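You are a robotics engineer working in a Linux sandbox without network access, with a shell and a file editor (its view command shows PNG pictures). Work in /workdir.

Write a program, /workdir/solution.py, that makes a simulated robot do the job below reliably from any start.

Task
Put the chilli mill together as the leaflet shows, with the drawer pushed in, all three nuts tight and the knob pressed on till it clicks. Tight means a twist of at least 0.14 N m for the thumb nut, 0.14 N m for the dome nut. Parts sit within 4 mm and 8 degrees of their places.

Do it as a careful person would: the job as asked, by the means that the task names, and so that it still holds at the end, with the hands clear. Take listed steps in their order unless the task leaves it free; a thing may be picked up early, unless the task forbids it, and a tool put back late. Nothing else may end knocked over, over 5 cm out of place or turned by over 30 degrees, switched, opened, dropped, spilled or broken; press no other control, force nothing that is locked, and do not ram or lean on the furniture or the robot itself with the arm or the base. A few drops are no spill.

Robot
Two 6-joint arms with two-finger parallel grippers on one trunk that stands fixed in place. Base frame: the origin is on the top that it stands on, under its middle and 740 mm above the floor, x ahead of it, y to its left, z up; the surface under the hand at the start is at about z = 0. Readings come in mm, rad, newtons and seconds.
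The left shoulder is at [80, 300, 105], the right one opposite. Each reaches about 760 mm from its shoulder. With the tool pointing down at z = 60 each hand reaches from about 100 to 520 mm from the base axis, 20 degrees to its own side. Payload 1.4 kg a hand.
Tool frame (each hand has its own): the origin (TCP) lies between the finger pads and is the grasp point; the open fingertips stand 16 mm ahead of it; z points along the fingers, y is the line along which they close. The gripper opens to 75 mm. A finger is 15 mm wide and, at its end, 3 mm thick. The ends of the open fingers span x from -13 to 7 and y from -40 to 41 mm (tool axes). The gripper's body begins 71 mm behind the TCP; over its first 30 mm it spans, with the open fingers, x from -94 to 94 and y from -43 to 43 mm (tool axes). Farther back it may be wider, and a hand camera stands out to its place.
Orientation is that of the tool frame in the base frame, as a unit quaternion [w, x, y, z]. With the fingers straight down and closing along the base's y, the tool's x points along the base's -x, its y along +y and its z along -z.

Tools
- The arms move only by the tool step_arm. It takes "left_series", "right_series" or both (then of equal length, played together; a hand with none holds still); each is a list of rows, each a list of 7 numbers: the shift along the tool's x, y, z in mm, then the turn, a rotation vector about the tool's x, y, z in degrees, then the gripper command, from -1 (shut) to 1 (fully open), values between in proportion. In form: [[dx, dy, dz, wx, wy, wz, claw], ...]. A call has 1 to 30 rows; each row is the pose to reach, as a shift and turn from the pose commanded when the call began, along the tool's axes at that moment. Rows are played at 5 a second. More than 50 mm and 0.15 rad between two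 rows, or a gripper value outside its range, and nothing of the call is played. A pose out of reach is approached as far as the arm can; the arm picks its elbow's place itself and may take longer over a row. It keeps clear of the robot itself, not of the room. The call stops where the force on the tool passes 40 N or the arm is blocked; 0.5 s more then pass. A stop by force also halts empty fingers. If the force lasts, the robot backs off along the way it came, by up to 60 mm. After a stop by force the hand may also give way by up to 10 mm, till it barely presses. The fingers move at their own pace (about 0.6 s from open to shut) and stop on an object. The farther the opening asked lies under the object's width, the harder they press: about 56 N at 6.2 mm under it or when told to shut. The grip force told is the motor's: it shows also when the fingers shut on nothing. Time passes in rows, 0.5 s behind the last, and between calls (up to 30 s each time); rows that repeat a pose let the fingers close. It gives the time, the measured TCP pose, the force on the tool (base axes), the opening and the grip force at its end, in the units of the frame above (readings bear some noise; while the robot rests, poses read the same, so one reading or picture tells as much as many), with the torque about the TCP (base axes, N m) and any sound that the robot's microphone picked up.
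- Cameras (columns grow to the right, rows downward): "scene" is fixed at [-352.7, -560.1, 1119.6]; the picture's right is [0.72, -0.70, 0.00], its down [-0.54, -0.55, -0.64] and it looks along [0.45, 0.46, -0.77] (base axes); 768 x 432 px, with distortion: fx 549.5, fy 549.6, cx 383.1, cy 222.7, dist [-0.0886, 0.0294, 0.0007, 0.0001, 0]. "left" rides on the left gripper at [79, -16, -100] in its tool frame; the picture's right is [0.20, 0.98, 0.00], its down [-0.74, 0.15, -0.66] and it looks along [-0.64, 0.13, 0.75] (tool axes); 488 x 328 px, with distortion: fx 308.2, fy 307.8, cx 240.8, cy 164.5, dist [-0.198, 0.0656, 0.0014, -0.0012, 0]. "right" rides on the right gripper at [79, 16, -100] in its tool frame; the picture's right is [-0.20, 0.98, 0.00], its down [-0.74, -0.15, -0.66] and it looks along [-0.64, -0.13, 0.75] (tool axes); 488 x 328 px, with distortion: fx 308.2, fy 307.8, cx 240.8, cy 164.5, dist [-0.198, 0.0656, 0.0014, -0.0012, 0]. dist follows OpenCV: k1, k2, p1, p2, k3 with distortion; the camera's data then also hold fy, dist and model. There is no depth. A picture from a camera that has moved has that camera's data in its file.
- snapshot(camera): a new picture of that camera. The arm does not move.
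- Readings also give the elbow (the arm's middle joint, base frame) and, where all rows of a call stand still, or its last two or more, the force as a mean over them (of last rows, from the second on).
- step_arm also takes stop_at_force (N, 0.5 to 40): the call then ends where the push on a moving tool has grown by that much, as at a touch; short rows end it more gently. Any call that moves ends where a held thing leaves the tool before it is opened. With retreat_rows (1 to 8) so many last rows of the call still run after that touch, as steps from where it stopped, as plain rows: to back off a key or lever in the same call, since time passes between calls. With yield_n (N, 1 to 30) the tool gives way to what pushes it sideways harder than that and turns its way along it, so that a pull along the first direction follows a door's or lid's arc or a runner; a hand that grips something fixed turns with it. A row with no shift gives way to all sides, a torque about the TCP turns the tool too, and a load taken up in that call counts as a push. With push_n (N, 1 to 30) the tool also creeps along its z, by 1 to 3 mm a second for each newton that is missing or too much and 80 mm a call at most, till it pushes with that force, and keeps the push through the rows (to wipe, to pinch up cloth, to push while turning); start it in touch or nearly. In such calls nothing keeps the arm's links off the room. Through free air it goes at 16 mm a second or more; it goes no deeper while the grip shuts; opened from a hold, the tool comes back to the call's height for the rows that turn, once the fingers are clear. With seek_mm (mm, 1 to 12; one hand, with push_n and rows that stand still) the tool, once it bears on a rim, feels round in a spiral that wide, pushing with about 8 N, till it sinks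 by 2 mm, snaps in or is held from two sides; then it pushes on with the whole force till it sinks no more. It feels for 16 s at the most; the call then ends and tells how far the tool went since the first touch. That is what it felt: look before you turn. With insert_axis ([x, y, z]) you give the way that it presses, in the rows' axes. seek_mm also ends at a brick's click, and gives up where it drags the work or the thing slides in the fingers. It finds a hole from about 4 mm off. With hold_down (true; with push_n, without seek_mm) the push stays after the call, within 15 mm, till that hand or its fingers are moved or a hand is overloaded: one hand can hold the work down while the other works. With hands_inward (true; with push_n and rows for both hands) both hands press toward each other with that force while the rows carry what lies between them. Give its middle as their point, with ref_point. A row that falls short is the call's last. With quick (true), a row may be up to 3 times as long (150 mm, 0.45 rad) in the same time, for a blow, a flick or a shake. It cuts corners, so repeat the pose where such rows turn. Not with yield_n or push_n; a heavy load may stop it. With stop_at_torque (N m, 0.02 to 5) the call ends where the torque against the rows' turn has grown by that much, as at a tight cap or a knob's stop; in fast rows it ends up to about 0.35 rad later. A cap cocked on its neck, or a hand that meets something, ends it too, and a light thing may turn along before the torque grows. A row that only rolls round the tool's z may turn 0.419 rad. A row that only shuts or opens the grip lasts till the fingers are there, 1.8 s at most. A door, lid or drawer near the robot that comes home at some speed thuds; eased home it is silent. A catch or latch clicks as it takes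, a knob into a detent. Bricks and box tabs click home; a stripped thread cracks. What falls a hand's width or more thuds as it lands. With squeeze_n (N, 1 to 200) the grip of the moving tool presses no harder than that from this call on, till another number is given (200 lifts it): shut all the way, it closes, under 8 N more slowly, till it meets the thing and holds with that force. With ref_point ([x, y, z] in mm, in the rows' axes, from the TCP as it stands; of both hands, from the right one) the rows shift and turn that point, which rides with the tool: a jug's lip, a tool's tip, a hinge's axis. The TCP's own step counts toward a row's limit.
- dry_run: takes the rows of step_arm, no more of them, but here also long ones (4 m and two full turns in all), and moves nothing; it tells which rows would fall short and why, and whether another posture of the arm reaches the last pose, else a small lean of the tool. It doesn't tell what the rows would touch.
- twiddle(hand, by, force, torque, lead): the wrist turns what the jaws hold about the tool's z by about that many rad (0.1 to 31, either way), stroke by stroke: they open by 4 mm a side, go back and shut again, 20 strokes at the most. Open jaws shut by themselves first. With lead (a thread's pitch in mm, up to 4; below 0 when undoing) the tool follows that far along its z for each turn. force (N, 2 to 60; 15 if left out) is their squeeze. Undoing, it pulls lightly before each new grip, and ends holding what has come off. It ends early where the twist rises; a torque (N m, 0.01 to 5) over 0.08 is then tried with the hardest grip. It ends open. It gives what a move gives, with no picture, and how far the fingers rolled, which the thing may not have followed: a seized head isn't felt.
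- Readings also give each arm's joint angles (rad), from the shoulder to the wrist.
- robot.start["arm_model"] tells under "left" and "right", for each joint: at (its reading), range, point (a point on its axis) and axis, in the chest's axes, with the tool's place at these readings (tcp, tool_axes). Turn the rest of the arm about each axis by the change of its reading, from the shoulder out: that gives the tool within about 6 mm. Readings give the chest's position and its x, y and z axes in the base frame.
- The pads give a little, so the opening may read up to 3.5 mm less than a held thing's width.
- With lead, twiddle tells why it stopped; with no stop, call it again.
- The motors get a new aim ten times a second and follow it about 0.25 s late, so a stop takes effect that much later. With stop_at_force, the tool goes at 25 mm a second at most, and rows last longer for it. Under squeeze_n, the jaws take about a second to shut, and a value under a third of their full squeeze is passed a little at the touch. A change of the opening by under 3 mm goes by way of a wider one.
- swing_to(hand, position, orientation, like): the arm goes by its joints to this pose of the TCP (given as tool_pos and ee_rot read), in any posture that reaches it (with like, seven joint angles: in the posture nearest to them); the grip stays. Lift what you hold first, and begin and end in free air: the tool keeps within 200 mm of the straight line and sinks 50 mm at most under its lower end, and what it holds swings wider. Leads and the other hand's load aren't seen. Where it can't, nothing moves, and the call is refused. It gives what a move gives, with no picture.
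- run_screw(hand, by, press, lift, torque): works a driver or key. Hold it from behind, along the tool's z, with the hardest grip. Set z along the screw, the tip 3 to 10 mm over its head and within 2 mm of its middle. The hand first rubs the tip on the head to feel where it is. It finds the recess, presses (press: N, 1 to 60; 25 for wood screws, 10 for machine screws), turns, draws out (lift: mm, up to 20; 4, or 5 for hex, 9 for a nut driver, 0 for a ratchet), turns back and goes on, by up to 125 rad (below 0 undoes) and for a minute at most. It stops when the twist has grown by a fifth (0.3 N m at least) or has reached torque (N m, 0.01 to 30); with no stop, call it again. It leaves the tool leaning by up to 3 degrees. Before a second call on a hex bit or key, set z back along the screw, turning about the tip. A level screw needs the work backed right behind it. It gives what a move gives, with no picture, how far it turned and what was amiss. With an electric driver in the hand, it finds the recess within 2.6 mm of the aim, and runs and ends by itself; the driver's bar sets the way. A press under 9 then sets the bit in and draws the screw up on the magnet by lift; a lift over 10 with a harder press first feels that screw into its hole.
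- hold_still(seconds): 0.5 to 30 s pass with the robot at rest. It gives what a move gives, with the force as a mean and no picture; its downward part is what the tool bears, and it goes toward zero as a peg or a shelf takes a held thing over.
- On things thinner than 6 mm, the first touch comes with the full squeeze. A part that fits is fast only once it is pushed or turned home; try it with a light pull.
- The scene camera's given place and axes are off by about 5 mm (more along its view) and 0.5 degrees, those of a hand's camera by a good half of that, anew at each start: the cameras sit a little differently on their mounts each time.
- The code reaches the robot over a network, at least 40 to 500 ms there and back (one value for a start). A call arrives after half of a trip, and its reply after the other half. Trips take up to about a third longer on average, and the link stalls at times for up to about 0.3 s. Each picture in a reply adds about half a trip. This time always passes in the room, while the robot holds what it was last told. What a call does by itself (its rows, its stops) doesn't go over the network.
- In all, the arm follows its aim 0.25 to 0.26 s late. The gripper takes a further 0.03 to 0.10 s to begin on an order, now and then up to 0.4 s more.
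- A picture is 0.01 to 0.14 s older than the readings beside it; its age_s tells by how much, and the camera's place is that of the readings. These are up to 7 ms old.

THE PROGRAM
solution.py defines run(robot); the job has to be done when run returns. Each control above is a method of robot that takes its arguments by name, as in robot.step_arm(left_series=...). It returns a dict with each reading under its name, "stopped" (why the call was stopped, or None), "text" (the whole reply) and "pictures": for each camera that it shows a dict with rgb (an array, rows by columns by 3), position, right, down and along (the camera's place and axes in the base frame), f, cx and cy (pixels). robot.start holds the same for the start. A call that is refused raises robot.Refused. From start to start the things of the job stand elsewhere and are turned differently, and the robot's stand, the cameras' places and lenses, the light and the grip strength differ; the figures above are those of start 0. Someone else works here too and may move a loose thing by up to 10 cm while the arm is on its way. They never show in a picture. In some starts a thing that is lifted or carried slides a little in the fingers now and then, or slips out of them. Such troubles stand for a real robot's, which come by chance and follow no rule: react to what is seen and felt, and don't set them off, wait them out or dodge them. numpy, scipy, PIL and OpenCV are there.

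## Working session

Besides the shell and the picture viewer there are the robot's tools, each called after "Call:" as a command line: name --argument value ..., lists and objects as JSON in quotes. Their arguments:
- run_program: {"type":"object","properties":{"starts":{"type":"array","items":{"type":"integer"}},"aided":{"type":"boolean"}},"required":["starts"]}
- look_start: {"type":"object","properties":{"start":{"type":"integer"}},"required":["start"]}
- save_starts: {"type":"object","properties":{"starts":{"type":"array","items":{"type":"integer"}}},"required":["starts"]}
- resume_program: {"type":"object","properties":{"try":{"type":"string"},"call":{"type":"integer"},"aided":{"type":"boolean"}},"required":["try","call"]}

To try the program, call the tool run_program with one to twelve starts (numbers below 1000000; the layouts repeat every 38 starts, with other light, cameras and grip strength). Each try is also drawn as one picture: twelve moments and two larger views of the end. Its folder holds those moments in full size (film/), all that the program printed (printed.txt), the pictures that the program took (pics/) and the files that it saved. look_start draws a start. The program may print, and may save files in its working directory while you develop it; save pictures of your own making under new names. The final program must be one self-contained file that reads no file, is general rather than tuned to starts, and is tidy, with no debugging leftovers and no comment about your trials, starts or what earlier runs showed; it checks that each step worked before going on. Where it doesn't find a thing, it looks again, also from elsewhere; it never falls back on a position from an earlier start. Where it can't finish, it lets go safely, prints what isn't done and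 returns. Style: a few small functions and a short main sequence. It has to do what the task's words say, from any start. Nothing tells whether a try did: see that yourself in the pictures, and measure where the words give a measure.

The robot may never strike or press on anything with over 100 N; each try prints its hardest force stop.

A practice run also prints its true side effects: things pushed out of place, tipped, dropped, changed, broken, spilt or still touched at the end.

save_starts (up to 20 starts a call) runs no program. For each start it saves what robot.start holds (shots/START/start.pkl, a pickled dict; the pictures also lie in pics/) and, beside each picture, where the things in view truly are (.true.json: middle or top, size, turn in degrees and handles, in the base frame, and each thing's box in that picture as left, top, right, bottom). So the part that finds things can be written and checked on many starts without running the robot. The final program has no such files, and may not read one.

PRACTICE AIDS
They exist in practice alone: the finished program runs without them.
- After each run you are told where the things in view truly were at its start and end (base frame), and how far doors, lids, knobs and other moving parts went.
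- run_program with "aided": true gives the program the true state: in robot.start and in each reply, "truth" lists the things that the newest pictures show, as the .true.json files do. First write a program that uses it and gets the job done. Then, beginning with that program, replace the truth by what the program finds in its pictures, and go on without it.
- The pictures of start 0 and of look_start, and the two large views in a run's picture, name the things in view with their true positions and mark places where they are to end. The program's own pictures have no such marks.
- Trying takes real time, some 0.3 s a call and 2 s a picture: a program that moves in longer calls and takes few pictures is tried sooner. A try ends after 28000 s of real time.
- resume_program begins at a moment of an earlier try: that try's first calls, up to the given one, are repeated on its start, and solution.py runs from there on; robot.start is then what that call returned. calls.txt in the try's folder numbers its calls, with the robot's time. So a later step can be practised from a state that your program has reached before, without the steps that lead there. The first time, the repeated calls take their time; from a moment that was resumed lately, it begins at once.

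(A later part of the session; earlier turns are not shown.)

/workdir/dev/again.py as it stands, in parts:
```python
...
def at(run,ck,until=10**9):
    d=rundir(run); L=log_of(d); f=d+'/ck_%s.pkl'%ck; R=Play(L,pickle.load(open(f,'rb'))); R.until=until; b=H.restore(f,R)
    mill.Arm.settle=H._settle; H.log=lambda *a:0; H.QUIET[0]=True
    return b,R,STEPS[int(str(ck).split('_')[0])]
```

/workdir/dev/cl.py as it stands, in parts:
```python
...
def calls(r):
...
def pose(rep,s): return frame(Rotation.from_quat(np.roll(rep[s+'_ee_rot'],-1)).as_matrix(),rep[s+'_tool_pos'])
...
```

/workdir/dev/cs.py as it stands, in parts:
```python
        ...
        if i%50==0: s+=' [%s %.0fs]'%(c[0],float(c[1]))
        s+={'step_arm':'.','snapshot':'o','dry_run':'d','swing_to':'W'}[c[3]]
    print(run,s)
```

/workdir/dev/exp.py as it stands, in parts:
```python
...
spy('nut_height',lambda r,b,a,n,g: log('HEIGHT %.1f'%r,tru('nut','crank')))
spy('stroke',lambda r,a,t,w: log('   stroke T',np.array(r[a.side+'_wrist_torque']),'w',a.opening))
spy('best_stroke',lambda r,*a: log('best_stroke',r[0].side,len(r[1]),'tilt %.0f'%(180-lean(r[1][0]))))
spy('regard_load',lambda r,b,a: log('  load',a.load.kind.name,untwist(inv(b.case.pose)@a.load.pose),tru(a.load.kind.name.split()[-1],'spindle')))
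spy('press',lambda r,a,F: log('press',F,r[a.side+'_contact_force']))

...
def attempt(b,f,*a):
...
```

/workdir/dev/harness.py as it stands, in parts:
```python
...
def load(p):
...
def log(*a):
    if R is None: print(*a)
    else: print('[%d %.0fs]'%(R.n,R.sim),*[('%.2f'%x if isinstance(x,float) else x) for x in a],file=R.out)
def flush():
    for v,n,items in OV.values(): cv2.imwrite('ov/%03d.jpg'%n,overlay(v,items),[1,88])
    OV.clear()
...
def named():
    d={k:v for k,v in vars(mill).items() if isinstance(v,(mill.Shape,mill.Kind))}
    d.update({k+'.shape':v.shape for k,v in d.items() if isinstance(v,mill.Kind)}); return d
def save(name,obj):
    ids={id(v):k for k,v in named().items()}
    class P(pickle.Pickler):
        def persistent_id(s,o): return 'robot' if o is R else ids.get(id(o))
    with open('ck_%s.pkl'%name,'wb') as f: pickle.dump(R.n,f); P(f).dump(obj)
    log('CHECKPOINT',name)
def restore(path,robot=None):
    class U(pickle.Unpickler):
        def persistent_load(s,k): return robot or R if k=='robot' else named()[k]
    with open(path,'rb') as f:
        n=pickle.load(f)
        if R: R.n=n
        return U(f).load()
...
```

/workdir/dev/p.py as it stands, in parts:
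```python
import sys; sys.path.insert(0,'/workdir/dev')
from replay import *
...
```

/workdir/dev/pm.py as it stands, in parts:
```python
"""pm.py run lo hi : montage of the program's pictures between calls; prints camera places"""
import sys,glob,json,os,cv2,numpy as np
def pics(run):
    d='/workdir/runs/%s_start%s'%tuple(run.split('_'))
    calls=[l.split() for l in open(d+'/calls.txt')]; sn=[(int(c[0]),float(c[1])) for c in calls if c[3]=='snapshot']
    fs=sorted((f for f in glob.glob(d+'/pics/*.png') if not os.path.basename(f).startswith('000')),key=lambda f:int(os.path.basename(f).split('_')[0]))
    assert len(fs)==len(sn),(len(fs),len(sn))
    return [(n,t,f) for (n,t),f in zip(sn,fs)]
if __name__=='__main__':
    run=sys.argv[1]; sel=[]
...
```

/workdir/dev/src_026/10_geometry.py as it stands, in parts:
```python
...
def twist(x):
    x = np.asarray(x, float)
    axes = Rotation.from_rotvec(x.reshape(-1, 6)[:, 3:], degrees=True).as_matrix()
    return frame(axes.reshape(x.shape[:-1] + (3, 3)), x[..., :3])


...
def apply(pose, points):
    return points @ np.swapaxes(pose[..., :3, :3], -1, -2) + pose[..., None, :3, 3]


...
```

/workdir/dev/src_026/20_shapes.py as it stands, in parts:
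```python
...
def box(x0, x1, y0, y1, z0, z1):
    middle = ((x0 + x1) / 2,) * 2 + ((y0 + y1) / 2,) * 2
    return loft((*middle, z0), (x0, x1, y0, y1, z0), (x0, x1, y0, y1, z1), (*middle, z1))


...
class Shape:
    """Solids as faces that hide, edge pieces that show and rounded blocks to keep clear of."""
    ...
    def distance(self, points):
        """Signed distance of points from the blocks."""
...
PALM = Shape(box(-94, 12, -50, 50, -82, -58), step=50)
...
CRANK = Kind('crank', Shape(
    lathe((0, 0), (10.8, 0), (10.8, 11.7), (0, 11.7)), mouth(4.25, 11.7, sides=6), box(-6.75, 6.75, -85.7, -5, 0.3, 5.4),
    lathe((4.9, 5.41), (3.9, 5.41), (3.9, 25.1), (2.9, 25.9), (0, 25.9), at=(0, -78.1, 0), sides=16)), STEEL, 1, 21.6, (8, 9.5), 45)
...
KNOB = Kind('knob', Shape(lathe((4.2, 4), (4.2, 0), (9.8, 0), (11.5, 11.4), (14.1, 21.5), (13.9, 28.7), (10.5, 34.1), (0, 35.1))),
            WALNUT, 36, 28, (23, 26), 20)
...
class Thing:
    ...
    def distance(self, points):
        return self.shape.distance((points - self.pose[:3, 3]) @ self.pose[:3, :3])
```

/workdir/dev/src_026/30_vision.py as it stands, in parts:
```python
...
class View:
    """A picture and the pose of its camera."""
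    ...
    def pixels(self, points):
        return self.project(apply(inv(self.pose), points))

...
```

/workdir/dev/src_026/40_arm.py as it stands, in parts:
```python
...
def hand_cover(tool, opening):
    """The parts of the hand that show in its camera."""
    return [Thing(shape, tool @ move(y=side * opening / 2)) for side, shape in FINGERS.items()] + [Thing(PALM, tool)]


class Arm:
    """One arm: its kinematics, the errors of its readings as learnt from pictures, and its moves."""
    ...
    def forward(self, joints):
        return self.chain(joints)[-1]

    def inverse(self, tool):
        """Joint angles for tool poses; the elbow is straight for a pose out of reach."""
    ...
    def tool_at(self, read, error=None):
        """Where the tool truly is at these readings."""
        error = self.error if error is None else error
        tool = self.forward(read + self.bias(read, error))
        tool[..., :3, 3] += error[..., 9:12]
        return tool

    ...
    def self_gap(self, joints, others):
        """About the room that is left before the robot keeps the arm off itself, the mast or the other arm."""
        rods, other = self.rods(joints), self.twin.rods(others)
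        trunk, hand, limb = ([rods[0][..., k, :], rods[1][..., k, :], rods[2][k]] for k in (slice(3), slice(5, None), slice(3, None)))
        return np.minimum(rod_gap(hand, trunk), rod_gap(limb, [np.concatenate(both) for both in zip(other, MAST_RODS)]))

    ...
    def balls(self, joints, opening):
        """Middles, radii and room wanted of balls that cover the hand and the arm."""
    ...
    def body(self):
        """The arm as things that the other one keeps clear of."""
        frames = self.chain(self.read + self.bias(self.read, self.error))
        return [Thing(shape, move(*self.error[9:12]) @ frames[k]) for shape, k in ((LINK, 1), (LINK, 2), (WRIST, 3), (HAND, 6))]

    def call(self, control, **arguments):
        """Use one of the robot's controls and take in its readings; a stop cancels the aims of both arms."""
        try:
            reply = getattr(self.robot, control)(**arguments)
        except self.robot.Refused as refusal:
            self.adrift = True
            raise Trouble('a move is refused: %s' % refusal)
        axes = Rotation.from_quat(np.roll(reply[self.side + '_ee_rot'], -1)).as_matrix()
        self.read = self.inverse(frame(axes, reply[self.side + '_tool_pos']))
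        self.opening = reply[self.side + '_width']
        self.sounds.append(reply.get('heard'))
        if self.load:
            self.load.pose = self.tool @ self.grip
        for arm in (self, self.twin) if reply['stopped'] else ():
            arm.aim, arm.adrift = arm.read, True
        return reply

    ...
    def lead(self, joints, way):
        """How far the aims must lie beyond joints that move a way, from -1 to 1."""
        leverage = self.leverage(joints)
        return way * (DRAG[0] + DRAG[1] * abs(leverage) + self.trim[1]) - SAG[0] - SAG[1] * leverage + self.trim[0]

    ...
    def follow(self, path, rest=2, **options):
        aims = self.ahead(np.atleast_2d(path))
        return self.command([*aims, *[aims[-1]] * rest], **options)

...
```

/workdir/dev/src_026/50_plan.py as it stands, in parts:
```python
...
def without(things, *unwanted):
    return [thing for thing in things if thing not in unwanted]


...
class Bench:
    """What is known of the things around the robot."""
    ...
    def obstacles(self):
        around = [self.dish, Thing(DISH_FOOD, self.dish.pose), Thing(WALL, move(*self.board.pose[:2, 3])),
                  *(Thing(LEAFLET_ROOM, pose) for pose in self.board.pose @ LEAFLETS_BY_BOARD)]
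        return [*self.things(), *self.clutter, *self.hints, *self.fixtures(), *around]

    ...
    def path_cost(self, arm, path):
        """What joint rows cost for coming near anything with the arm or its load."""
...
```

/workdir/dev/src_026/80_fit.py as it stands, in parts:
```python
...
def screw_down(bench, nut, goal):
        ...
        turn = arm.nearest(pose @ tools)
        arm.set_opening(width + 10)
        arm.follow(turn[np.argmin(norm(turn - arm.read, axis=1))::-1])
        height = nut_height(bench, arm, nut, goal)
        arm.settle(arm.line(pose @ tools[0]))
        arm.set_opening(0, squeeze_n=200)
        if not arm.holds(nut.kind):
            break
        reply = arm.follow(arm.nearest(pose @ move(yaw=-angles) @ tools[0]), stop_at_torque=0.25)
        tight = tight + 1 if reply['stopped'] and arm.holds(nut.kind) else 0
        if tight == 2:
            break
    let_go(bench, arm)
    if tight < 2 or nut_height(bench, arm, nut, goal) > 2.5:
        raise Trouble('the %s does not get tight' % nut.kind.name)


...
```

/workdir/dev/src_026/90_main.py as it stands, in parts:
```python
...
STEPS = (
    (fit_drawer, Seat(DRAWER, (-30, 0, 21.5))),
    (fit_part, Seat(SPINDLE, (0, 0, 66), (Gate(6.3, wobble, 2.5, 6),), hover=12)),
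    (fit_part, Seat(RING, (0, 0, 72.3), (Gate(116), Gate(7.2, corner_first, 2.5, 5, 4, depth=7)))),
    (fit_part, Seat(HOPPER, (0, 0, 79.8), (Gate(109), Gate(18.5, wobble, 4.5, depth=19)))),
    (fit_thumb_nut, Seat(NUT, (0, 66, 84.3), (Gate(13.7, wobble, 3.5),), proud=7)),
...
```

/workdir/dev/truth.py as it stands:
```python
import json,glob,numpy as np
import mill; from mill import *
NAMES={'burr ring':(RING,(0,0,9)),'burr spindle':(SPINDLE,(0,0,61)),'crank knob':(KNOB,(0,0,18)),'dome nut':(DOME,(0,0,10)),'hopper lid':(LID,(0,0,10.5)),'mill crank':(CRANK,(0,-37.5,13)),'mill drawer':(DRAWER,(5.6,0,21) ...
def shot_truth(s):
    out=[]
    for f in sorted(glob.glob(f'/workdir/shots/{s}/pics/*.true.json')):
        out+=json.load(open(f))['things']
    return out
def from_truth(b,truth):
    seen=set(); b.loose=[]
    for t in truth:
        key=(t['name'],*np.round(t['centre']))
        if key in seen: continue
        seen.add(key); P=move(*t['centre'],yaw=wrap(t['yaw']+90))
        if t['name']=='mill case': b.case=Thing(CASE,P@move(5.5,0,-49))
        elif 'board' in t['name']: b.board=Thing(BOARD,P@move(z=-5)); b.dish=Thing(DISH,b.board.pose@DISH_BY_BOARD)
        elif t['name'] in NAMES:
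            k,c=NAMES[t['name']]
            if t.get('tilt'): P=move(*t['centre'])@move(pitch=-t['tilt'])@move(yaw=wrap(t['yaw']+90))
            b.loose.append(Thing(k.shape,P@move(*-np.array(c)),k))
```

```bash
cd /workdir/dev; cat > pr.py <<'EOF'
"""pseudo-replay of an unaided run from its pictures: pr.py run until [e:N = fingers empty from call N] [s:N = first move after call N stopped]"""
import sys,os; sys.path.insert(0,'/workdir/dev')
if os.environ.get('V'): sys.path.insert(0,os.environ['V'])
from exp import *
from pm import pics
import pickle,json,cv2
class Stop(Exception): pass
def picture(f):
    j=json.load(open(f[:-3]+'json')); j['rgb']=cv2.imread(f)[...,::-1]; return j
NAME={id(v):k for k,v in H.named().items()}
def why(s,arm,path,far=25):
    points, radii, room = arm.balls(path, arm.opening); by={}
    if arm.load:
        c,z=arm.load.shape.filling; points=np.concatenate([points,apply(arm.tool_at(path)@arm.grip,c)],1); radii=np.r_[radii,z]
    for t in without(s.obstacles()+arm.twin.body(),arm.load):
        g=(t.distance(points)-radii)
        if g.min()<far: i=np.unravel_index(g.argmin(),g.shape); by[NAME.get(id(t.shape))]=(round(g.min()),int(i[0]),int(i[1]))
    return by
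class Ghost:
    Refused=type('Refused',(Exception,),{})
    def __init__(s,run,until,ev):
        s.start=pickle.load(open('/workdir/shots/%s/start.pkl'%run.split('_')[1],'rb')); s.pics=pics(run); s.n=0; s.sim=0; s.until=until; s.ev=ev; s.last={}
        s.C={int(c[0]):c for c in (l.split() for l in open('/workdir/runs/%s_start%s/calls.txt'%tuple(run.split('_'))))}
        s.out=open('out.txt','w',buffering=1); s.w={'left':75,'right':75}; s.b=None; os.makedirs('ov',exist_ok=True)
    def snapshot(s,camera):
        H.flush(); n,t,f=next(p for p in s.pics if p[0]>s.n)
        if n>s.until: raise Stop
        assert camera in f,('desync',n,camera); s.n,s.sim=n,t; p=picture(f)
        if camera!='scene':
            a=s.b.arms[camera=='right']; d=norm((a.forward(a.read)-View(p).pose@inv(a.stated_mount))[:3,3])
            if d>14: log('OFF by %.0f'%d)
        return {'pictures':{camera:p}}
    def reply(s,a,joints,stopped=None):
        t=a.forward(joints); return {a.side+'_tool_pos':t[:3,3],a.side+'_ee_rot':np.roll(Rotation.from_matrix(t[:3,:3]).as_quat(),1),a.side+'_width':s.w[a.side],'stopped':stopped,'text':'','heard':'snap',a.side+'_contact_force':0,a.side+'_wrist_torque':0}
    def swing_to(s,hand,**k): a=s.b.arms[hand=='right']; return s.reply(a,a.read)
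    def dry_run(s,**k): return {'text':''}
    def step_arm(s,**k):
        a=s.b.arms['right_series' in k]; row=np.array(k[a.side+'_series'][-1]); aim=a.inverse(a.forward(a.aim)@twist(row[:6])); j=aim-a.lead(aim,0); stopped=None
        nxt=next((p[0] for p in s.pics if p[0]>s.n),s.n); W=[m for m in range(s.n,nxt) if m in s.C and s.C[m][3]=='swing_to']
        if row[6]>-.99: s.w[a.side]=(row[6]+1)*37.5
        else:
            pad=apply(a.tool_at(j),np.array([[0,0,9.]]))[0]; p=a.load or min(s.b.loose+s.b.fitted,key=lambda p:norm(pad-apply(p.pose,np.array([[0,0,p.kind.heights[0]]]))[0]),default=None)
            s.w[a.side]=7 if not p or p.kind is CRANK and p in s.b.fitted or len(s.b.fitted)>8 and a.side=='right' and not a.load and a.twin.load is None and p.kind is not KNOB and p in s.b.fitted else p.kind.width-1
            if ('e',s.n) in s.ev: s.w[a.side]=0
        if 'stop_at_torque' in k and W: stopped='torque'
        if ('s',s.n) in s.ev and sys._getframe(5).f_code.co_name=='go': s.ev.remove(('s',s.n)); stopped='force'; j=a.read
        return s.reply(a,j,stopped)
def settle(s,path,*a,**k): s.follow(path); s.read=path[-1]; return False
mill.Arm.settle=settle
_route=Bench.route
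def route(b,a,goal):
    p=_route(b,a,goal); log('route',a.side,len(p),'rows to',a.tool_at(goal)[:3,3].round(),'cost %.1f'%b.path_cost(a,p),why(b,a,p),'self %.0f'%a.self_gap(p,a.twin.read).min()); H.save('r%d'%H.R.n,(b,a,goal)) if os.environ.get('R') else 0; return p
Bench.route=route
_init=Bench.__init__
def init(b,robot): _init(b,robot); robot.b=b
Bench.__init__=init
if __name__=='__main__':
    run=sys.argv[1]; d='/tmp/pr_'+run; os.makedirs(d,exist_ok=True); os.chdir(d)
    R=H.R=Ghost(run,int(sys.argv[2]),[(x[0],int(x[2:])) for x in sys.argv[3:] if x[1]==':']); ck=[x for x in sys.argv[3:] if x[:2]=='ck']
    try:
        if ck:
            R.b=b=H.restore('ck_%s.pkl'%ck[0][2:]); first=int(ck[0][2:].split('_')[0])
            for f,seat in mill.STEPS[first:]:
                while not attempt(b,f,seat): attempt(b,mill.inspect,[s for _,s in mill.STEPS].index(seat))
        else:
            for f in glob.glob('ck_*'): os.remove(f)
            mill.run(R)
    except Stop: H.save('end',R.b)
    except AssertionError as e: log(e); print(e); H.save('end',R.b)
    H.flush()
EOF
export OPENBLAS_NUM_THREADS=1; (time python pr.py 026_194 60 s:36) 2>&1 | tail -20 & (time python pr.py 026_199 90) 2>&1 | tail; wait; grep -v '   fit\|sight' /tmp/pr_026_194/out.txt | cut -c1-400;  grep -v '   fit\|sight' /tmp/pr_026_199/out.txt | cut -c1-400
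```

```text
real	1m35.998s
user	1m34.071s
sys	0m0.224s

real	3m16.351s
user	3m15.029s
sys	0m0.204s
[0 0s] STEP survey
[7 8s] MILL [313.22 120.37   9.92   0.01   0.01   0.48]
[7 8s] route right 5 rows to [ 246. -407.  260.] cost 0.0 {} self 95
[7 8s] route left 5 rows to [232. 133. 209.] cost 0.0 {} self 102
[10 27s]    identify [252. 436.  19.] False -> drawer [205. 444.  31.] lean 1 0.49
[10 27s]    identify [ 445. -107.   19.] False -> hopper [416. -84.  38.] lean 1 0.61
[10 27s]    identify [130. 231.   9.] False -> spacer ring [126. 235.   6.] lean 1 0.77
[10 27s]    identify [276. -32.  19.] False -> thumb nut [269. -29.  18.] lean 0 0.71
[10 27s]    identify [195. 103.  19.] False -> dome nut [194. 103.  21.] lean 5 0.44
[10 27s]    identify [450. 170.  19.] False -> lid [449. 196.  20.] lean 0 0.55
[10 27s]    identify [312. 468.  19.] False -> dome nut [320. 463.  20.] lean 0 0.57
[10 27s] recognise 7 left; missing ['drawer', 'spindle', 'burr ring', 'thumb nut', 'lid', 'crank', 'knob']
[10 27s] route left 8 rows to [237. 415. 256.] cost 0.0 {} self 95
[10 27s] route right 12 rows to [291.  23. 210.] cost 0.0 {} self 99
[13 46s]   NOT TRACKED dome nut
[13 46s]    identify [457. 374.  19.] False -> spindle [391. 266.  71.] lean 1 0.63
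[13 46s]    identify [438. 165.  19.] False -> lid [444. 195.  21.] lean 0 0.54
[13 46s] recognise 5 left; missing ['drawer', 'burr ring', 'thumb nut', 'crank', 'knob']
[13 46s] route right 12 rows to [ 248. -402.  260.] cost 0.0 {} self 95
[13 46s] route left 4 rows to [248. 381. 180.] cost 0.0 {} self 76
[16 59s]   NOT TRACKED dome nut
[16 59s]    identify [252. 428.  19.] False -> drawer [204. 443.  32.] lean 0 0.60
[16 59s] recognise 1 left; missing ['burr ring', 'thumb nut', 'crank', 'knob']
[16 59s] route left 22 rows to [311. -14. 185.] cost 0.0 {} self 77
[18 69s]    identify [ 221. -196.   19.] False -> knob [ 210. -204.   27.] lean 1 0.60
[18 69s]    identify [ 153. -209.    9.] False -> crank [ 145. -167.   21.] lean 6 0.57
[18 69s] recognise 2 left; missing ['burr ring', 'thumb nut']
[18 69s] route left 7 rows to [332. 236. 216.] cost 0.0 {} self 134
[20 74s] recognise 1 left; missing ['burr ring', 'thumb nut']
[20 74s] route left 6 rows to [273.  43. 180.] cost 0.0 {} self 134
[22 77s]    identify [127. 119.   9.] False -> burr ring [124. 127.  11.] lean 2 0.62
[22 77s]    identify [199. 103.  19.] False -> thumb nut [193. 104.  18.] lean 0 0.67
[22 77s] recognise 3 left; missing []
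[22 77s] SEARCHED ['hopper [415. -84.  38.] lean 1', 'spacer ring [125. 236.   6.] lean 0', 'thumb nut [268. -30.  17.] lean 0', 'dome nut [320. 463.  20.] lean 0', 'spindle [392. 266.  71.] lean 0', 'lid [447. 196.  21.] lean 0', 'drawer [205. 445.  31.] lean 0', 'knob [ 210. -205.   27.] lean 0', 'crank [ 145. -167.   21.] lean 6', 'burr ring [124. 127.  11.] lean 2', 'thumb nut [193. 104.  18.]
[22 77s] DONE survey
[22 77s] CHECKPOINT 0
[22 77s] STEP 0 drawer
[22 77s] plan ['thumb nut'] -> left 6.1 tilt 8 az -110
[22 77s] route left 9 rows to [195. 109.  79.] cost 0.0 {} self 100
[27 107s] approach ['thumb nut'] -> True
[35 115s]   load thumb nut [-120.74  -15.24   29.58    0.62    0.29   -1.82] 
[35 115s] route left 12 rows to [242. 302.  53.] cost 0.0 {} self 50
[48 132s] OFF by 155
[48 132s]   load thumb nut [-87.8  314.97  69.08  14.31 -36.31 -94.3 ] 
[53 138s] OFF by 143
[53 138s]   load thumb nut [-101.42  322.69   16.94   14.52  -34.88  -93.12] 
[53 138s] let go [248.75 327.68  87.98]
[56 141s] OFF by 125
[56 141s]   NOT TRACKED thumb nut
[56 141s] close_look [241. 297.  19.]
[56 141s] route left 16 rows to [231. 280.  91.] cost 0.0 {} self 53
[58 149s] OFF by 179
[58 149s] recognise 2 left; missing ['thumb nut']
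[58 149s] route left 8 rows to [271. 181. 180.] cost 0.0 {'CASE': (23, 2, 1)} self 102
[60 151s] OFF by 164
[60 151s]   NOT TRACKED dome nut
[60 151s] recognise 2 left; missing ['thumb nut']
[60 151s] route left 4 rows to [182.  11. 181.] cost 0.0 {} self 83
[60 151s] CHECKPOINT end
[0 0s] STEP survey
[7 9s] MILL [321.74  -5.99   9.93  -0.01   0.01   0.18]
[7 9s] route left 5 rows to [246. 407. 260.] cost 0.0 {} self 95
[7 9s] route right 8 rows to [225. -33. 210.] cost 0.0 {} self 124
[10 31s]    identify [454. 258.  19.] False -> drawer [403. 252.  30.] lean 0 0.64
[10 31s]    identify [330. 234.  19.] False -> spacer ring [329. 229.  15.] lean 0 0.70
[10 31s]    identify [ 168. -198.    9.] False -> thumb nut [ 166. -211.    7.] lean 2 0.45
[10 31s] recognise 7 left; missing ['spindle', 'burr ring', 'hopper', 'thumb nut', 'lid', 'crank', 'dome nut', 'knob']
[10 31s] route right 10 rows to [ 249. -421.  256.] cost 0.0 {} self 95
[10 31s] route left 11 rows to [225.  33. 210.] cost 0.0 {} self 95
[13 46s]    identify [ 372. -302.   19.] False -> hopper [ 442. -316.   38.] lean 1 0.61
[13 46s]    identify [ 224. -318.   19.] False -> thumb nut [ 225. -327.   18.] lean 2 0.71
[13 46s] recognise 5 left; missing ['spindle', 'burr ring', 'thumb nut', 'lid', 'crank', 'dome nut', 'knob']
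[13 46s] route left 9 rows to [281. 163. 182.] cost 0.0 {} self 139
[15 56s]    identify [519. 171.   9.] False -> spindle [403. 140.  69.] lean 0 0.55
[15 56s]    identify [519.  99.   9.] False -> spindle [403. 140.  69.] lean 0 0.54
[15 56s]    identify [146. 237.   9.] False -> burr ring [165. 226.  13.] lean 16 0.54
[15 56s]    identify [475. 167.  19.] False -> spindle [402. 139.  70.] lean 0 0.54
[15 56s]    identify [399. 142.  19.] False -> spindle [402. 139.  70.] lean 0 0.54
[15 56s] recognise 5 left; missing ['spindle', 'burr ring', 'thumb nut', 'lid', 'crank', 'dome nut', 'knob']
[15 56s] route left 7 rows to [254. 389. 258.] cost 0.0 {} self 95
[15 56s] route right 6 rows to [ 262. -217.  179.] cost 0.0 {} self 95
[18 67s] OFF by 26
[18 67s]    identify [ 340. -154.   19.] False -> crank [ 337. -186.   24.] lean 2 0.54
[18 67s]    identify [ 460. -170.   19.] False -> knob [ 436. -164.   28.] lean 0 0.73
[18 67s]    identify [ 168. -218.    9.] False -> thumb nut [ 166. -210.    7.] lean 1 0.60
[18 67s] recognise 4 left; missing ['spindle', 'burr ring', 'lid', 'crank', 'dome nut']
[18 67s] route right 1 rows to [ 279. -195.  181.] cost 0.0 {} self 139
[20 75s] OFF by 30
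[20 75s]    identify [ 340. -154.   19.] False -> crank [ 337. -186.   24.] lean 2 0.54
[20 75s]    identify [467. -34.  19.] False -> lid [461. -35.  20.] lean 1 0.53
[20 75s] recognise 4 left; missing ['spindle', 'burr ring', 'lid', 'dome nut']
[20 75s] route right 7 rows to [134.  13. 216.] cost 0.0 {} self 114
[22 82s]    identify [162. 245.   9.] False -> burr ring [165. 224.  16.] lean 15 0.58
[22 82s] recognise 1 left; missing ['spindle', 'lid', 'dome nut']
[22 82s] route right 13 rows to [ 253. -421.  254.] cost 0.0 {} self 95
[22 82s] route left 6 rows to [262. 180. 179.] cost 0.0 {} self 99
[25 91s] recognise 3 left; missing ['spindle', 'lid', 'dome nut']
[25 91s] route left 6 rows to [253. 391. 259.] cost 0.0 {} self 95
[25 91s] route right 11 rows to [ 284. -346.  176.] cost 0.0 {} self 87
[28 98s] recognise 3 left; missing ['spindle', 'lid', 'dome nut']
[28 98s] route right 11 rows to [ 278. -196.  180.] cost 0.0 {} self 110
[30 103s]    identify [471. -18.  19.] False -> lid [461. -33.  20.] lean 1 0.67
[30 103s] recognise 3 left; missing ['spindle', 'dome nut']
[30 103s] route right 21 rows to [ 254. -419.  255.] cost 0.0 {} self 91
[30 103s] route left 10 rows to [308. 326. 181.] cost 0.0 {} self 100
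[33 114s] recognise 0 left; missing ['spindle', 'dome nut']
[33 114s] route right 11 rows to [ 264. -451.  208.] cost 0.0 {} self 98
[35 119s] recognise 3 left; missing ['spindle', 'dome nut']
[35 119s] route right 11 rows to [ 254. -421.  256.] cost 0.0 {} self 95
[35 119s] route left 7 rows to [252.  97. 218.] cost 0.0 {} self 140
[38 126s]    identify [391. 142.  19.] False -> dome nut [399. 140.  20.] lean 0 0.62
[38 126s] recognise 1 left; missing ['spindle']
[38 126s] route left 5 rows to [308. 241. 183.] cost 0.0 {} self 139
[40 130s] recognise 0 left; missing ['spindle']
[40 130s]    identify [519.  99.   9.] True -> spindle [403. 140.  69.] lean 0 0.50
[40 130s]    identify [519. 171.   9.] True -> spindle [403. 140.  69.] lean 0 0.51
[40 130s] close_look [519. 171.   9.]
[40 130s] route left 14 rows to [479. 185. 168.] cost 0.0 {} self 139
[42 165s] recognise 3 left; missing ['spindle']
[42 165s] close_look [519. 171.   9.]
[42 165s] route left 18 rows to [486. 143. 168.] cost 0.0 {} self 139
[44 173s] recognise 1 left; missing ['spindle']
[44 173s] close_look [519.  99.   9.]
[44 173s] route left 13 rows to [478. 170. 152.] cost 0.0 {} self 209
[46 181s] recognise 3 left; missing ['spindle']
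[46 181s] close_look [519.  99.   9.]
[46 181s] route left 12 rows to [441.  70. 152.] cost 0.0 {} self 174
[48 189s] recognise 2 left; missing ['spindle']
[48 189s] close_look [ 297. -402.    9.]
[48 189s] route left 11 rows to [252. 390. 257.] cost 0.0 {} self 95
[48 189s] route right 7 rows to [ 306. -419.   81.] cost 0.0 {} self 99
[51 199s] recognise 1 left; missing ['spindle']
[51 199s] close_look [ 297. -402.    9.]
[51 199s] route right 16 rows to [ 251. -441.  113.] cost 0.0 {} self 73
[53 207s] recognise 0 left; missing ['spindle']
[53 207s] close_look [519. -13.   9.]
[53 207s] route right 12 rows to [478. -85. 152.] cost 0.0 {} self 108
[55 214s] OFF by 130
[55 214s] recognise 4 left; missing ['spindle']
[55 214s] close_look [ 520. -193.    9.]
[55 214s] route right 1 rows to [ 480. -208.  168.] cost 0.0 {} self 143
[57 220s] OFF by 27
[57 220s] recognise 2 left; missing ['spindle']
[57 220s] close_look [ 520. -105.    9.]
[57 220s] route right 1 rows to [ 478. -177.  152.] cost 0.0 {} self 213
[59 226s] OFF by 95
[59 226s] recognise 2 left; missing ['spindle']
[59 226s] close_look [ 241. -402.    9.]
[59 226s] route right 18 rows to [ 250. -419.   81.] cost 0.0 {'HOPPER.shape': (23, 7, 7)} self 93
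[61 238s] OFF by 18
[61 238s] recognise 1 left; missing ['spindle']
[61 238s] close_look [139. -59.   9.]
[61 238s] route right 19 rows to [111. -83.  74.] cost 0.4 {'MAST_FOOT': (19, 18, 70)} self 37
[63 247s] recognise 1 left; missing ['spindle']
[63 247s] route right 12 rows to [241. -98. 181.] cost 0.0 {} self 43
[65 265s] recognise 5 left; missing ['spindle']
[65 265s] route right 9 rows to [ 253. -420.  254.] cost 0.0 {} self 95
[65 265s] route left 8 rows to [260.  86. 182.] cost 0.0 {} self 98
[68 273s]    identify [519. 175.   9.] False -> spindle [404. 141.  69.] lean 1 0.54
[68 273s] recognise 4 left; missing ['dome nut']
[68 273s] route left 5 rows to [161. -70. 219.] cost 0.0 {} self 147
[70 277s]    identify [135. -63.   9.] False -> dome nut [138. -61.  10.] lean 0 0.44
[70 277s]    identify [286. 242.  19.] False -> dome nut [291. 231.  20.] lean 1 0.58
[70 277s] recognise 1 left; missing []
[70 277s] SEARCHED ['drawer [402. 253.  31.] lean 0', 'spacer ring [329. 231.  15.] lean 0', 'hopper [ 440. -316.   39.] lean 0', 'thumb nut [ 224. -329.   17.] lean 0', 'knob [ 436. -165.   28.] lean 0', 'thumb nut [ 166. -210.    8.] lean 0', 'crank [ 337. -186.   24.] lean 0', 'burr ring [165. 225.  15.] lean 16', 'lid [461. -34.  21.] lean 0', 'spindle [404. 141.  69.] lean 1', 'dome nut [291.
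[70 277s] DONE survey
[70 277s] CHECKPOINT 0
[70 277s] STEP 0 drawer
[70 277s] plan ['drawer'] -> left 5.2 tilt 15 az -90
[70 277s] route left 17 rows to [402. 259.  89.] cost 0.0 {} self 110
[74 286s] close_look [401. 245.  32.]
[74 286s] route left 1 rows to [398. 264. 104.] cost 0.0 {} self 194
[76 289s] OFF by 15
[76 289s] close_look [401. 245.  32.]
[76 289s] route left 15 rows to [383. 238. 104.] cost 0.0 {} self 120
[78 294s] CHECKPOINT v78
[78 294s] LIKELIEST drawer [401. 245.  32.] lean 0 -> drawer [402. 251.  30.] lean 1 0.54 | TRUE None
[78 294s] approach ['drawer'] -> False
[78 294s] plan ['drawer'] -> left 5.3 tilt 15 az -90
[78 294s] route left 15 rows to [401. 257.  89.] cost 0.0 {} self 121
[82 314s] approach ['drawer'] -> True
[90 324s] CHECKPOINT end
```

```bash
cd /workdir/dev; python pm.py 026_194 10 13 683-716
```

```text
(no output)
```

View /tmp/a.png

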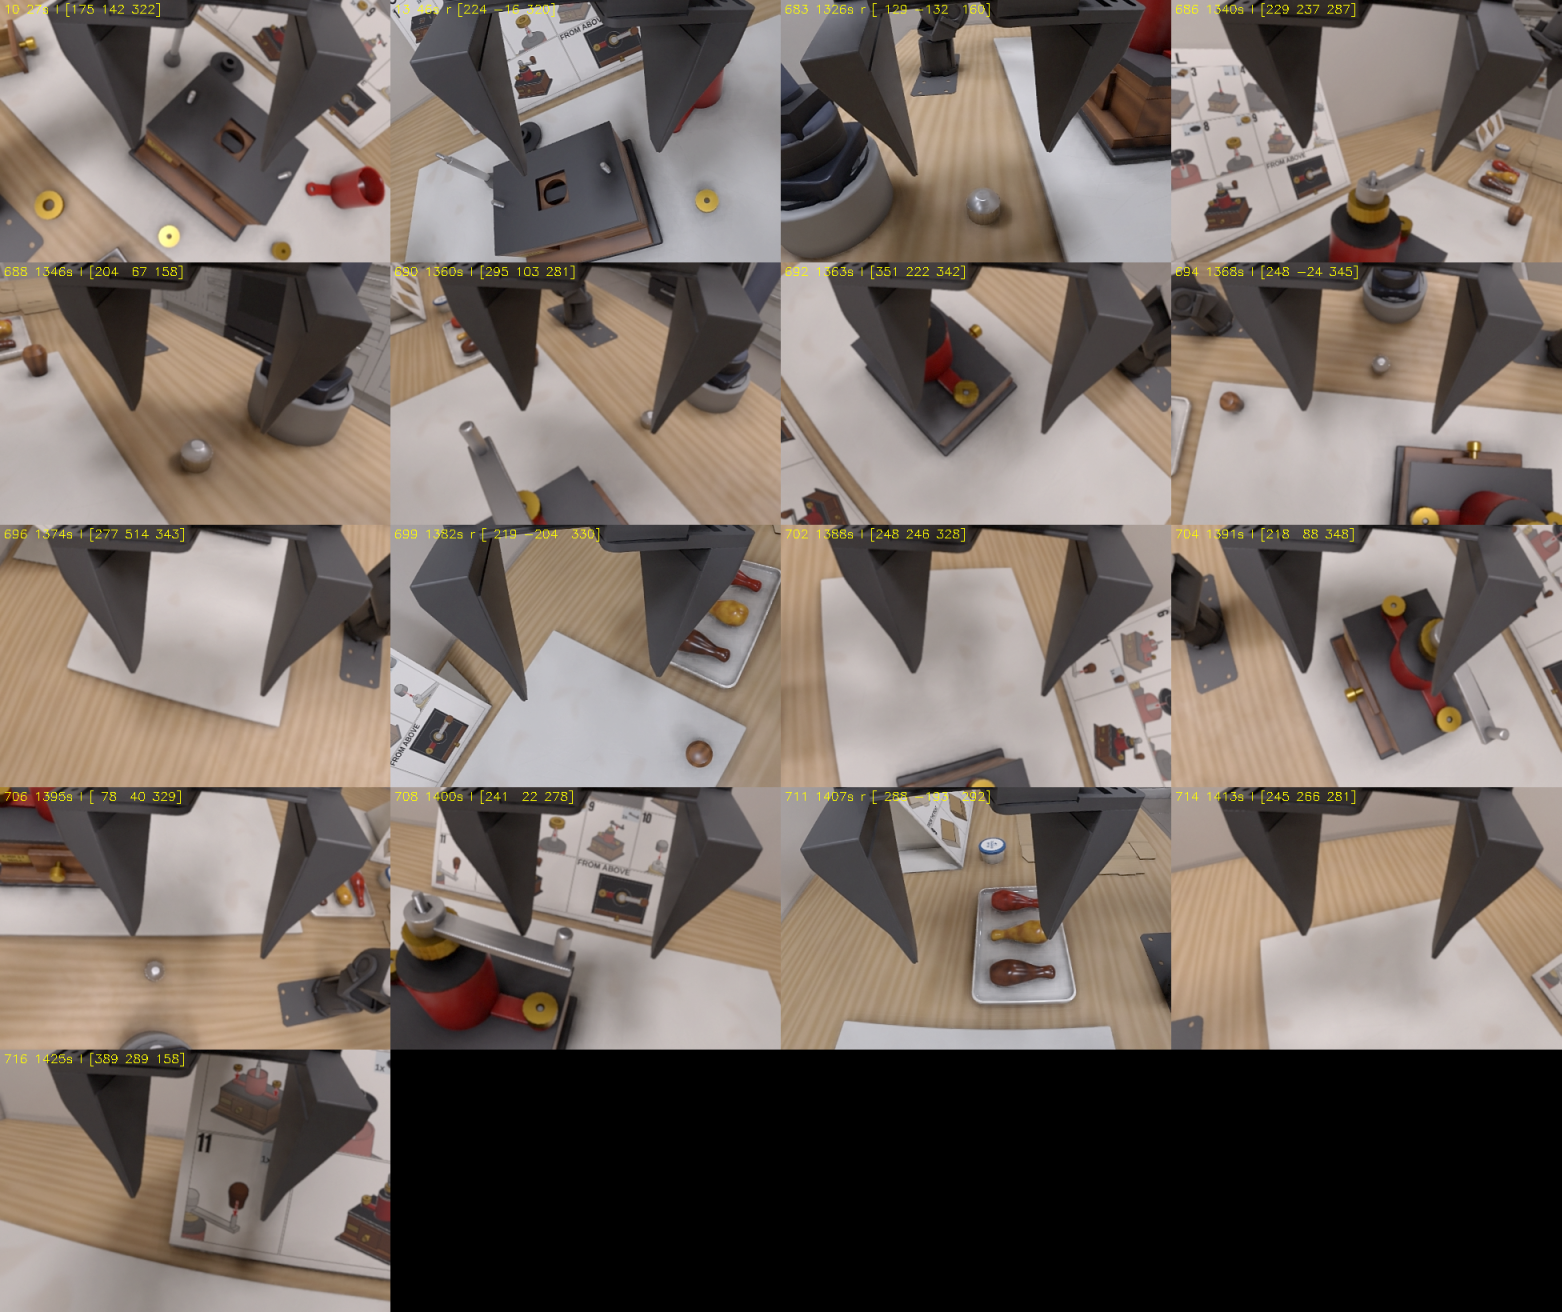

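```bash
cd /workdir/dev; cat > /tmp/c1.py <<'EOF'
import sys; sys.path.insert(0,'/workdir/dev')
from pr import *
for r in ('194','199'):
    b=H.restore('/tmp/pr_026_%s/ck_0.pkl'%r,1); print(r,[c.pose[:2,3].round() for c in b.clutter])
a=[cv2.imread(f) for f in ('/tmp/pr_026_194/ov/010.jpg','/tmp/pr_026_199/ov/070.jpg','/tmp/pr_026_199/ov/038.jpg','/tmp/pr_026_199/ov/015.jpg')]
cv2.imwrite('/tmp/a.png',np.vstack([np.hstack(a[:2]),np.hstack(a[2:])]))
EOF
python /tmp/c1.py
```

```text
194 [array([120.,  -5.]), array([  45., -182.]), array([120.,  -5.])]
199 [array([135., -63.])]
```

View /tmp/a.png

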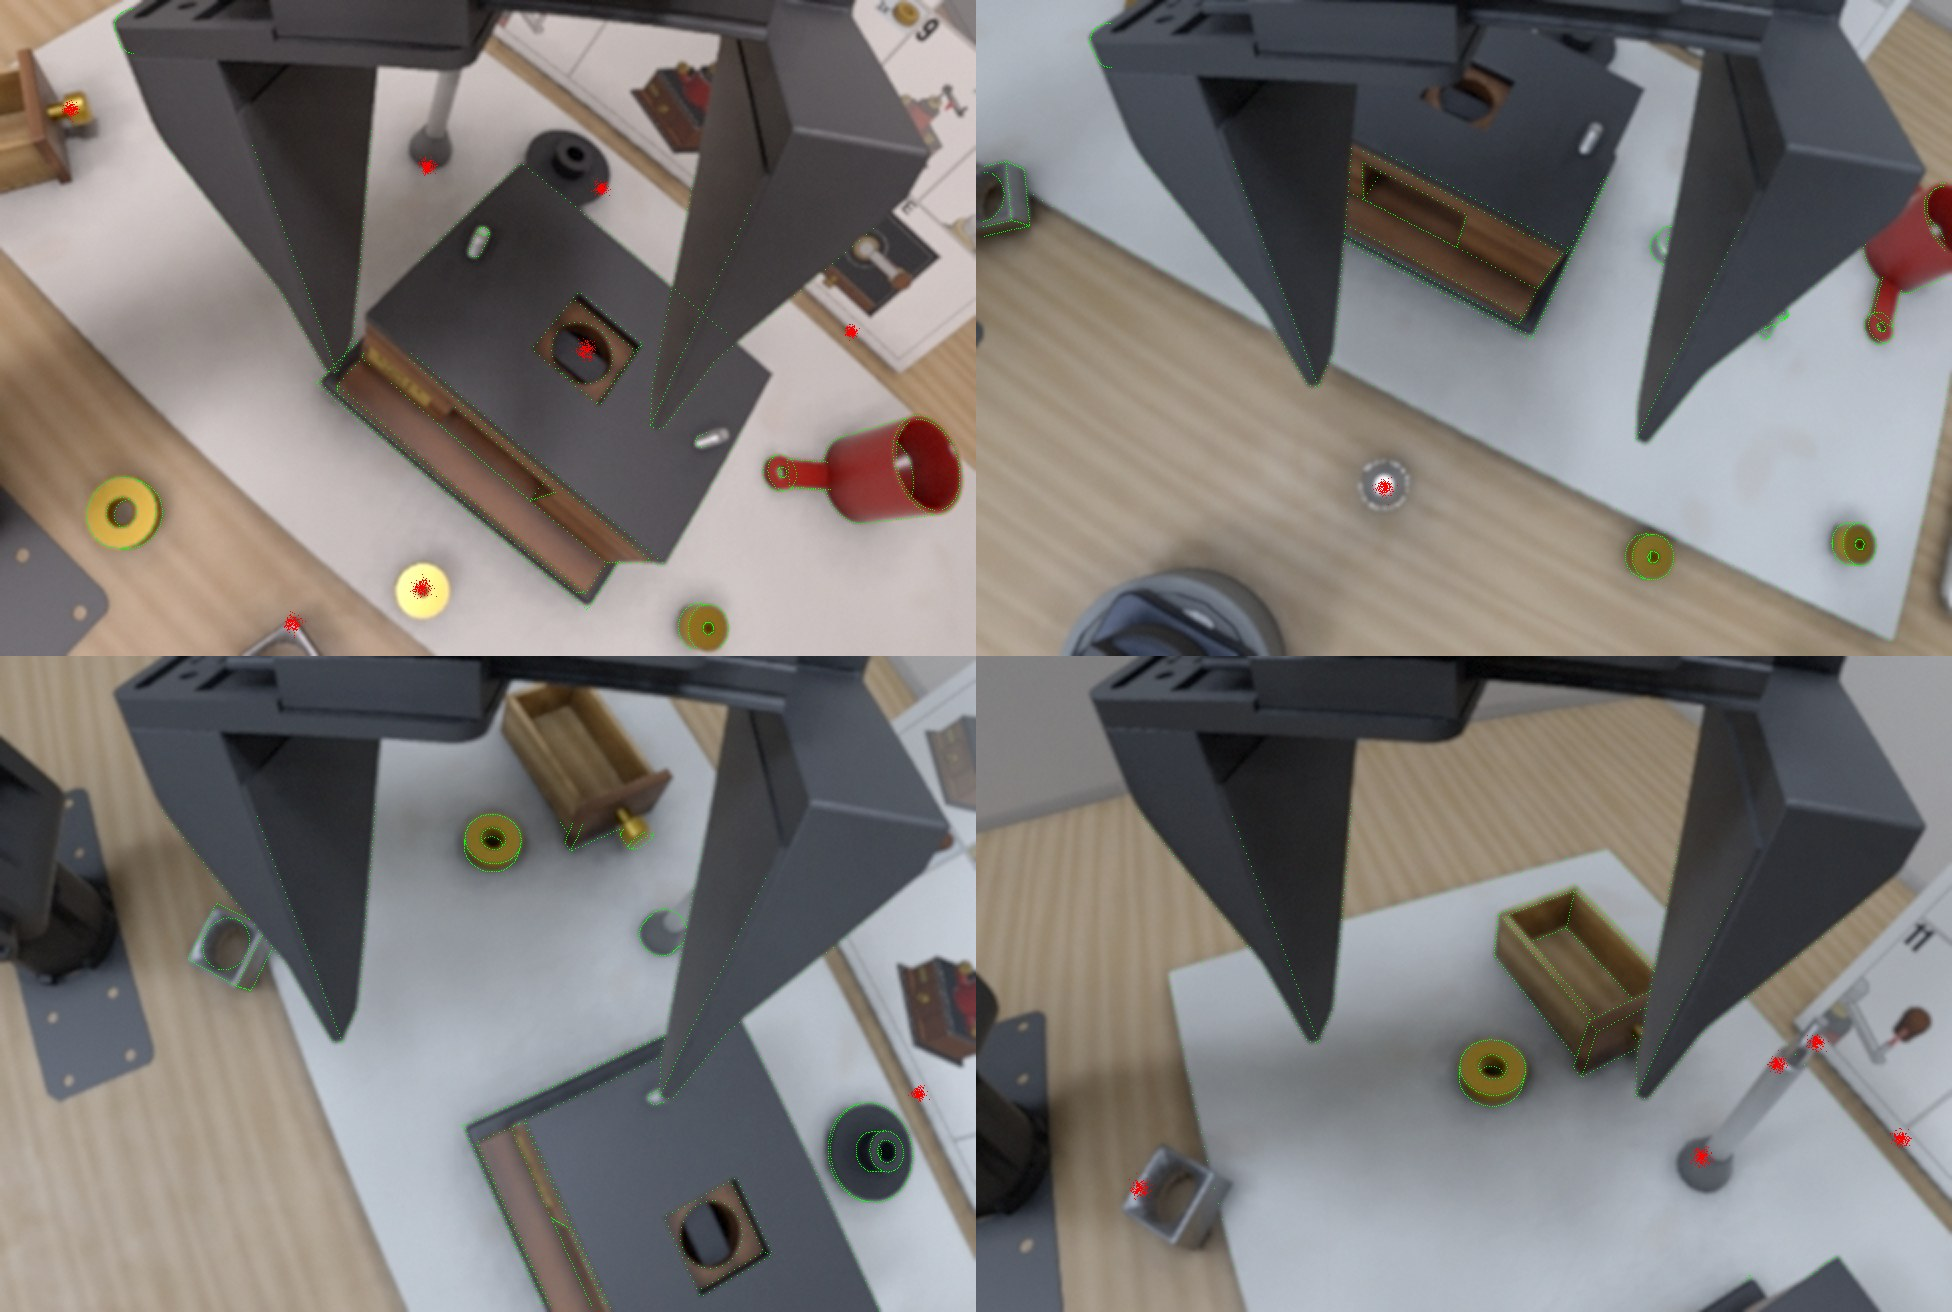

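```bash
cd /workdir/dev; cat > /tmp/c2.py <<'EOF'
import sys; sys.path.insert(0,'/workdir/dev')
from pr import *
import collections
D=collections.defaultdict(list)
for s in range(38):
    T=shot_truth(s); bd=[t for t in T if 'board' in t['name']][0]['centre']; seen=set()
    for t in T:
        k=(t['name'],*np.round(t['centre']))
        if t['name'] not in NAMES and k not in seen: seen.add(k); D[t['name']].append(np.array(t['centre'])-(bd[0],bd[1],0))
for k,v in D.items(): v=np.array(v); print(k,len(v),v.min(0),v.max(0))
for run,n in (('026_194',10),('026_194',13),('026_199',70)):
    b=H.restore('/tmp/pr_%s/ck_0.pkl'%run,1); f=[p for p in pics(run) if p[0]==n][0][2]; a=b.arms['right' in f]; v=View(picture(f)); v.pose=a.mount
    im=np.uint8(255*(v.rgb[...,::-1]/255)**.6).copy(); im=cv2.resize(im,None,fx=2,fy=2)
    for t,col in ((hand_cover(np.eye(4),75)[0],(0,255,0)),(hand_cover(np.eye(4),75)[1],(0,255,0)),(Thing(PALM,np.eye(4)),(0,0,255)),(Thing(Shape(box(-100,12,-72,72,-82,-58)),np.eye(4)),(255,0,0))):
        for q in t.shape.faces:
            for i in range(4):
                p=apply(t.pose,np.linspace(q[i],q[i-1],60)); p=p[apply(inv(v.pose),p)[:,2]>20]
                for u in (v.pixels(p)*2).astype(int): cv2.circle(im,tuple(map(int,u)),1,col,-1)
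    cv2.imwrite('/tmp/c%d.png'%n,im[::-1,::-1][:400])
cv2.imwrite('/tmp/a.png',np.vstack([cv2.imread('/tmp/c%d.png'%n) for n in (10,13,70)]))
EOF
python /tmp/c2.py
```

```text
brown drumette 22 [ -65. -448.   18.] [ -65. -448.   18.]
yellow drumette 25 [ -65. -509.   19.] [ -65. -509.   19.]
oblong dish 33 [ -65. -510.    6.] [ -65. -510.    6.]
leaflet 21 [ 129. -890.  133.] [285.  82. 133.]
mill case 38 [-25.   0.  59.] [-25.   0.  59.]
white prep board 38 [0. 0. 5.] [0. 0. 5.]
red drumette 17 [ -65. -572.   18.] [ -65. -572.   18.]
dip tub 4 [ -25. -710.   17.] [ -25. -710.   17.]
```

View /tmp/a.png

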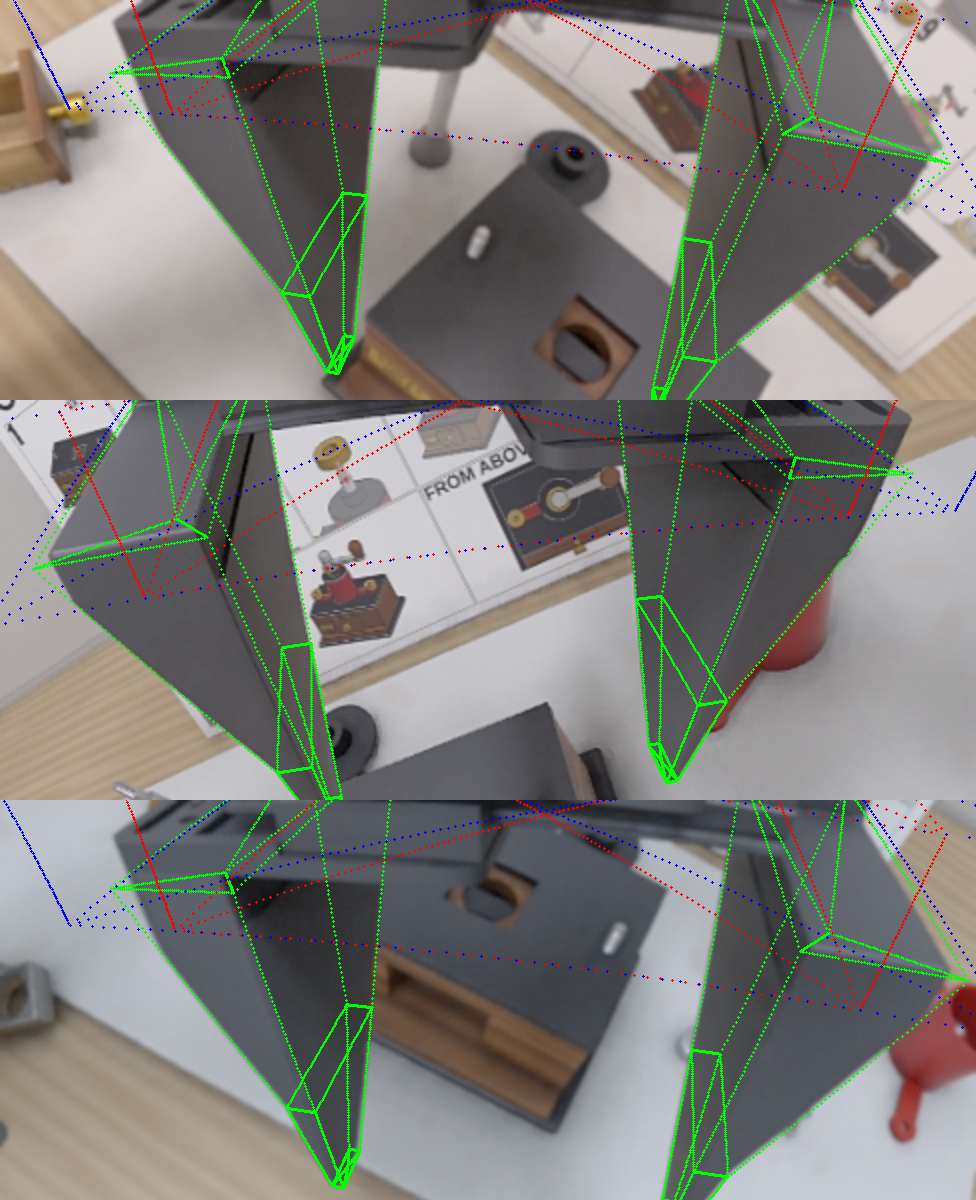

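```bash
cd /workdir/dev; python - <<'EOF'
from pm import pics
print([p[0] for p in pics('026_200') if 200<p[0]<420])
EOF
export OPENBLAS_NUM_THREADS=1; (V=/tmp/v26 R=1 nohup python pr.py 026_200 380 s:233 e:233 > /tmp/pr200.txt 2>&1 &) ; python pm.py 026_200 512-530; cat /workdir/runs/026_start200/film/* 2>/dev/null | head -0; ls /workdir/runs/026_start200/film
```

```text
[202, 205, 208, 215, 222, 230, 233, 242, 244, 252, 257, 259, 264, 271, 274, 276, 278, 281, 284, 287, 293, 296, 299, 302, 305, 308, 311, 314, 317, 319, 321, 323, 325, 327, 330, 340, 347, 355, 362, 365, 367, 369, 371, 373, 375, 380, 383, 386, 388, 391, 393, 396, 398, 400, 405, 409, 412, 414]
00_0s.png
01_70s.png
02_111s.png
03_159s.png
04_224s.png
05_327s.png
06_464s.png
07_651s.png
08_903s.png
09_1058s.png
10_1240s.png
11_1415s.png
```

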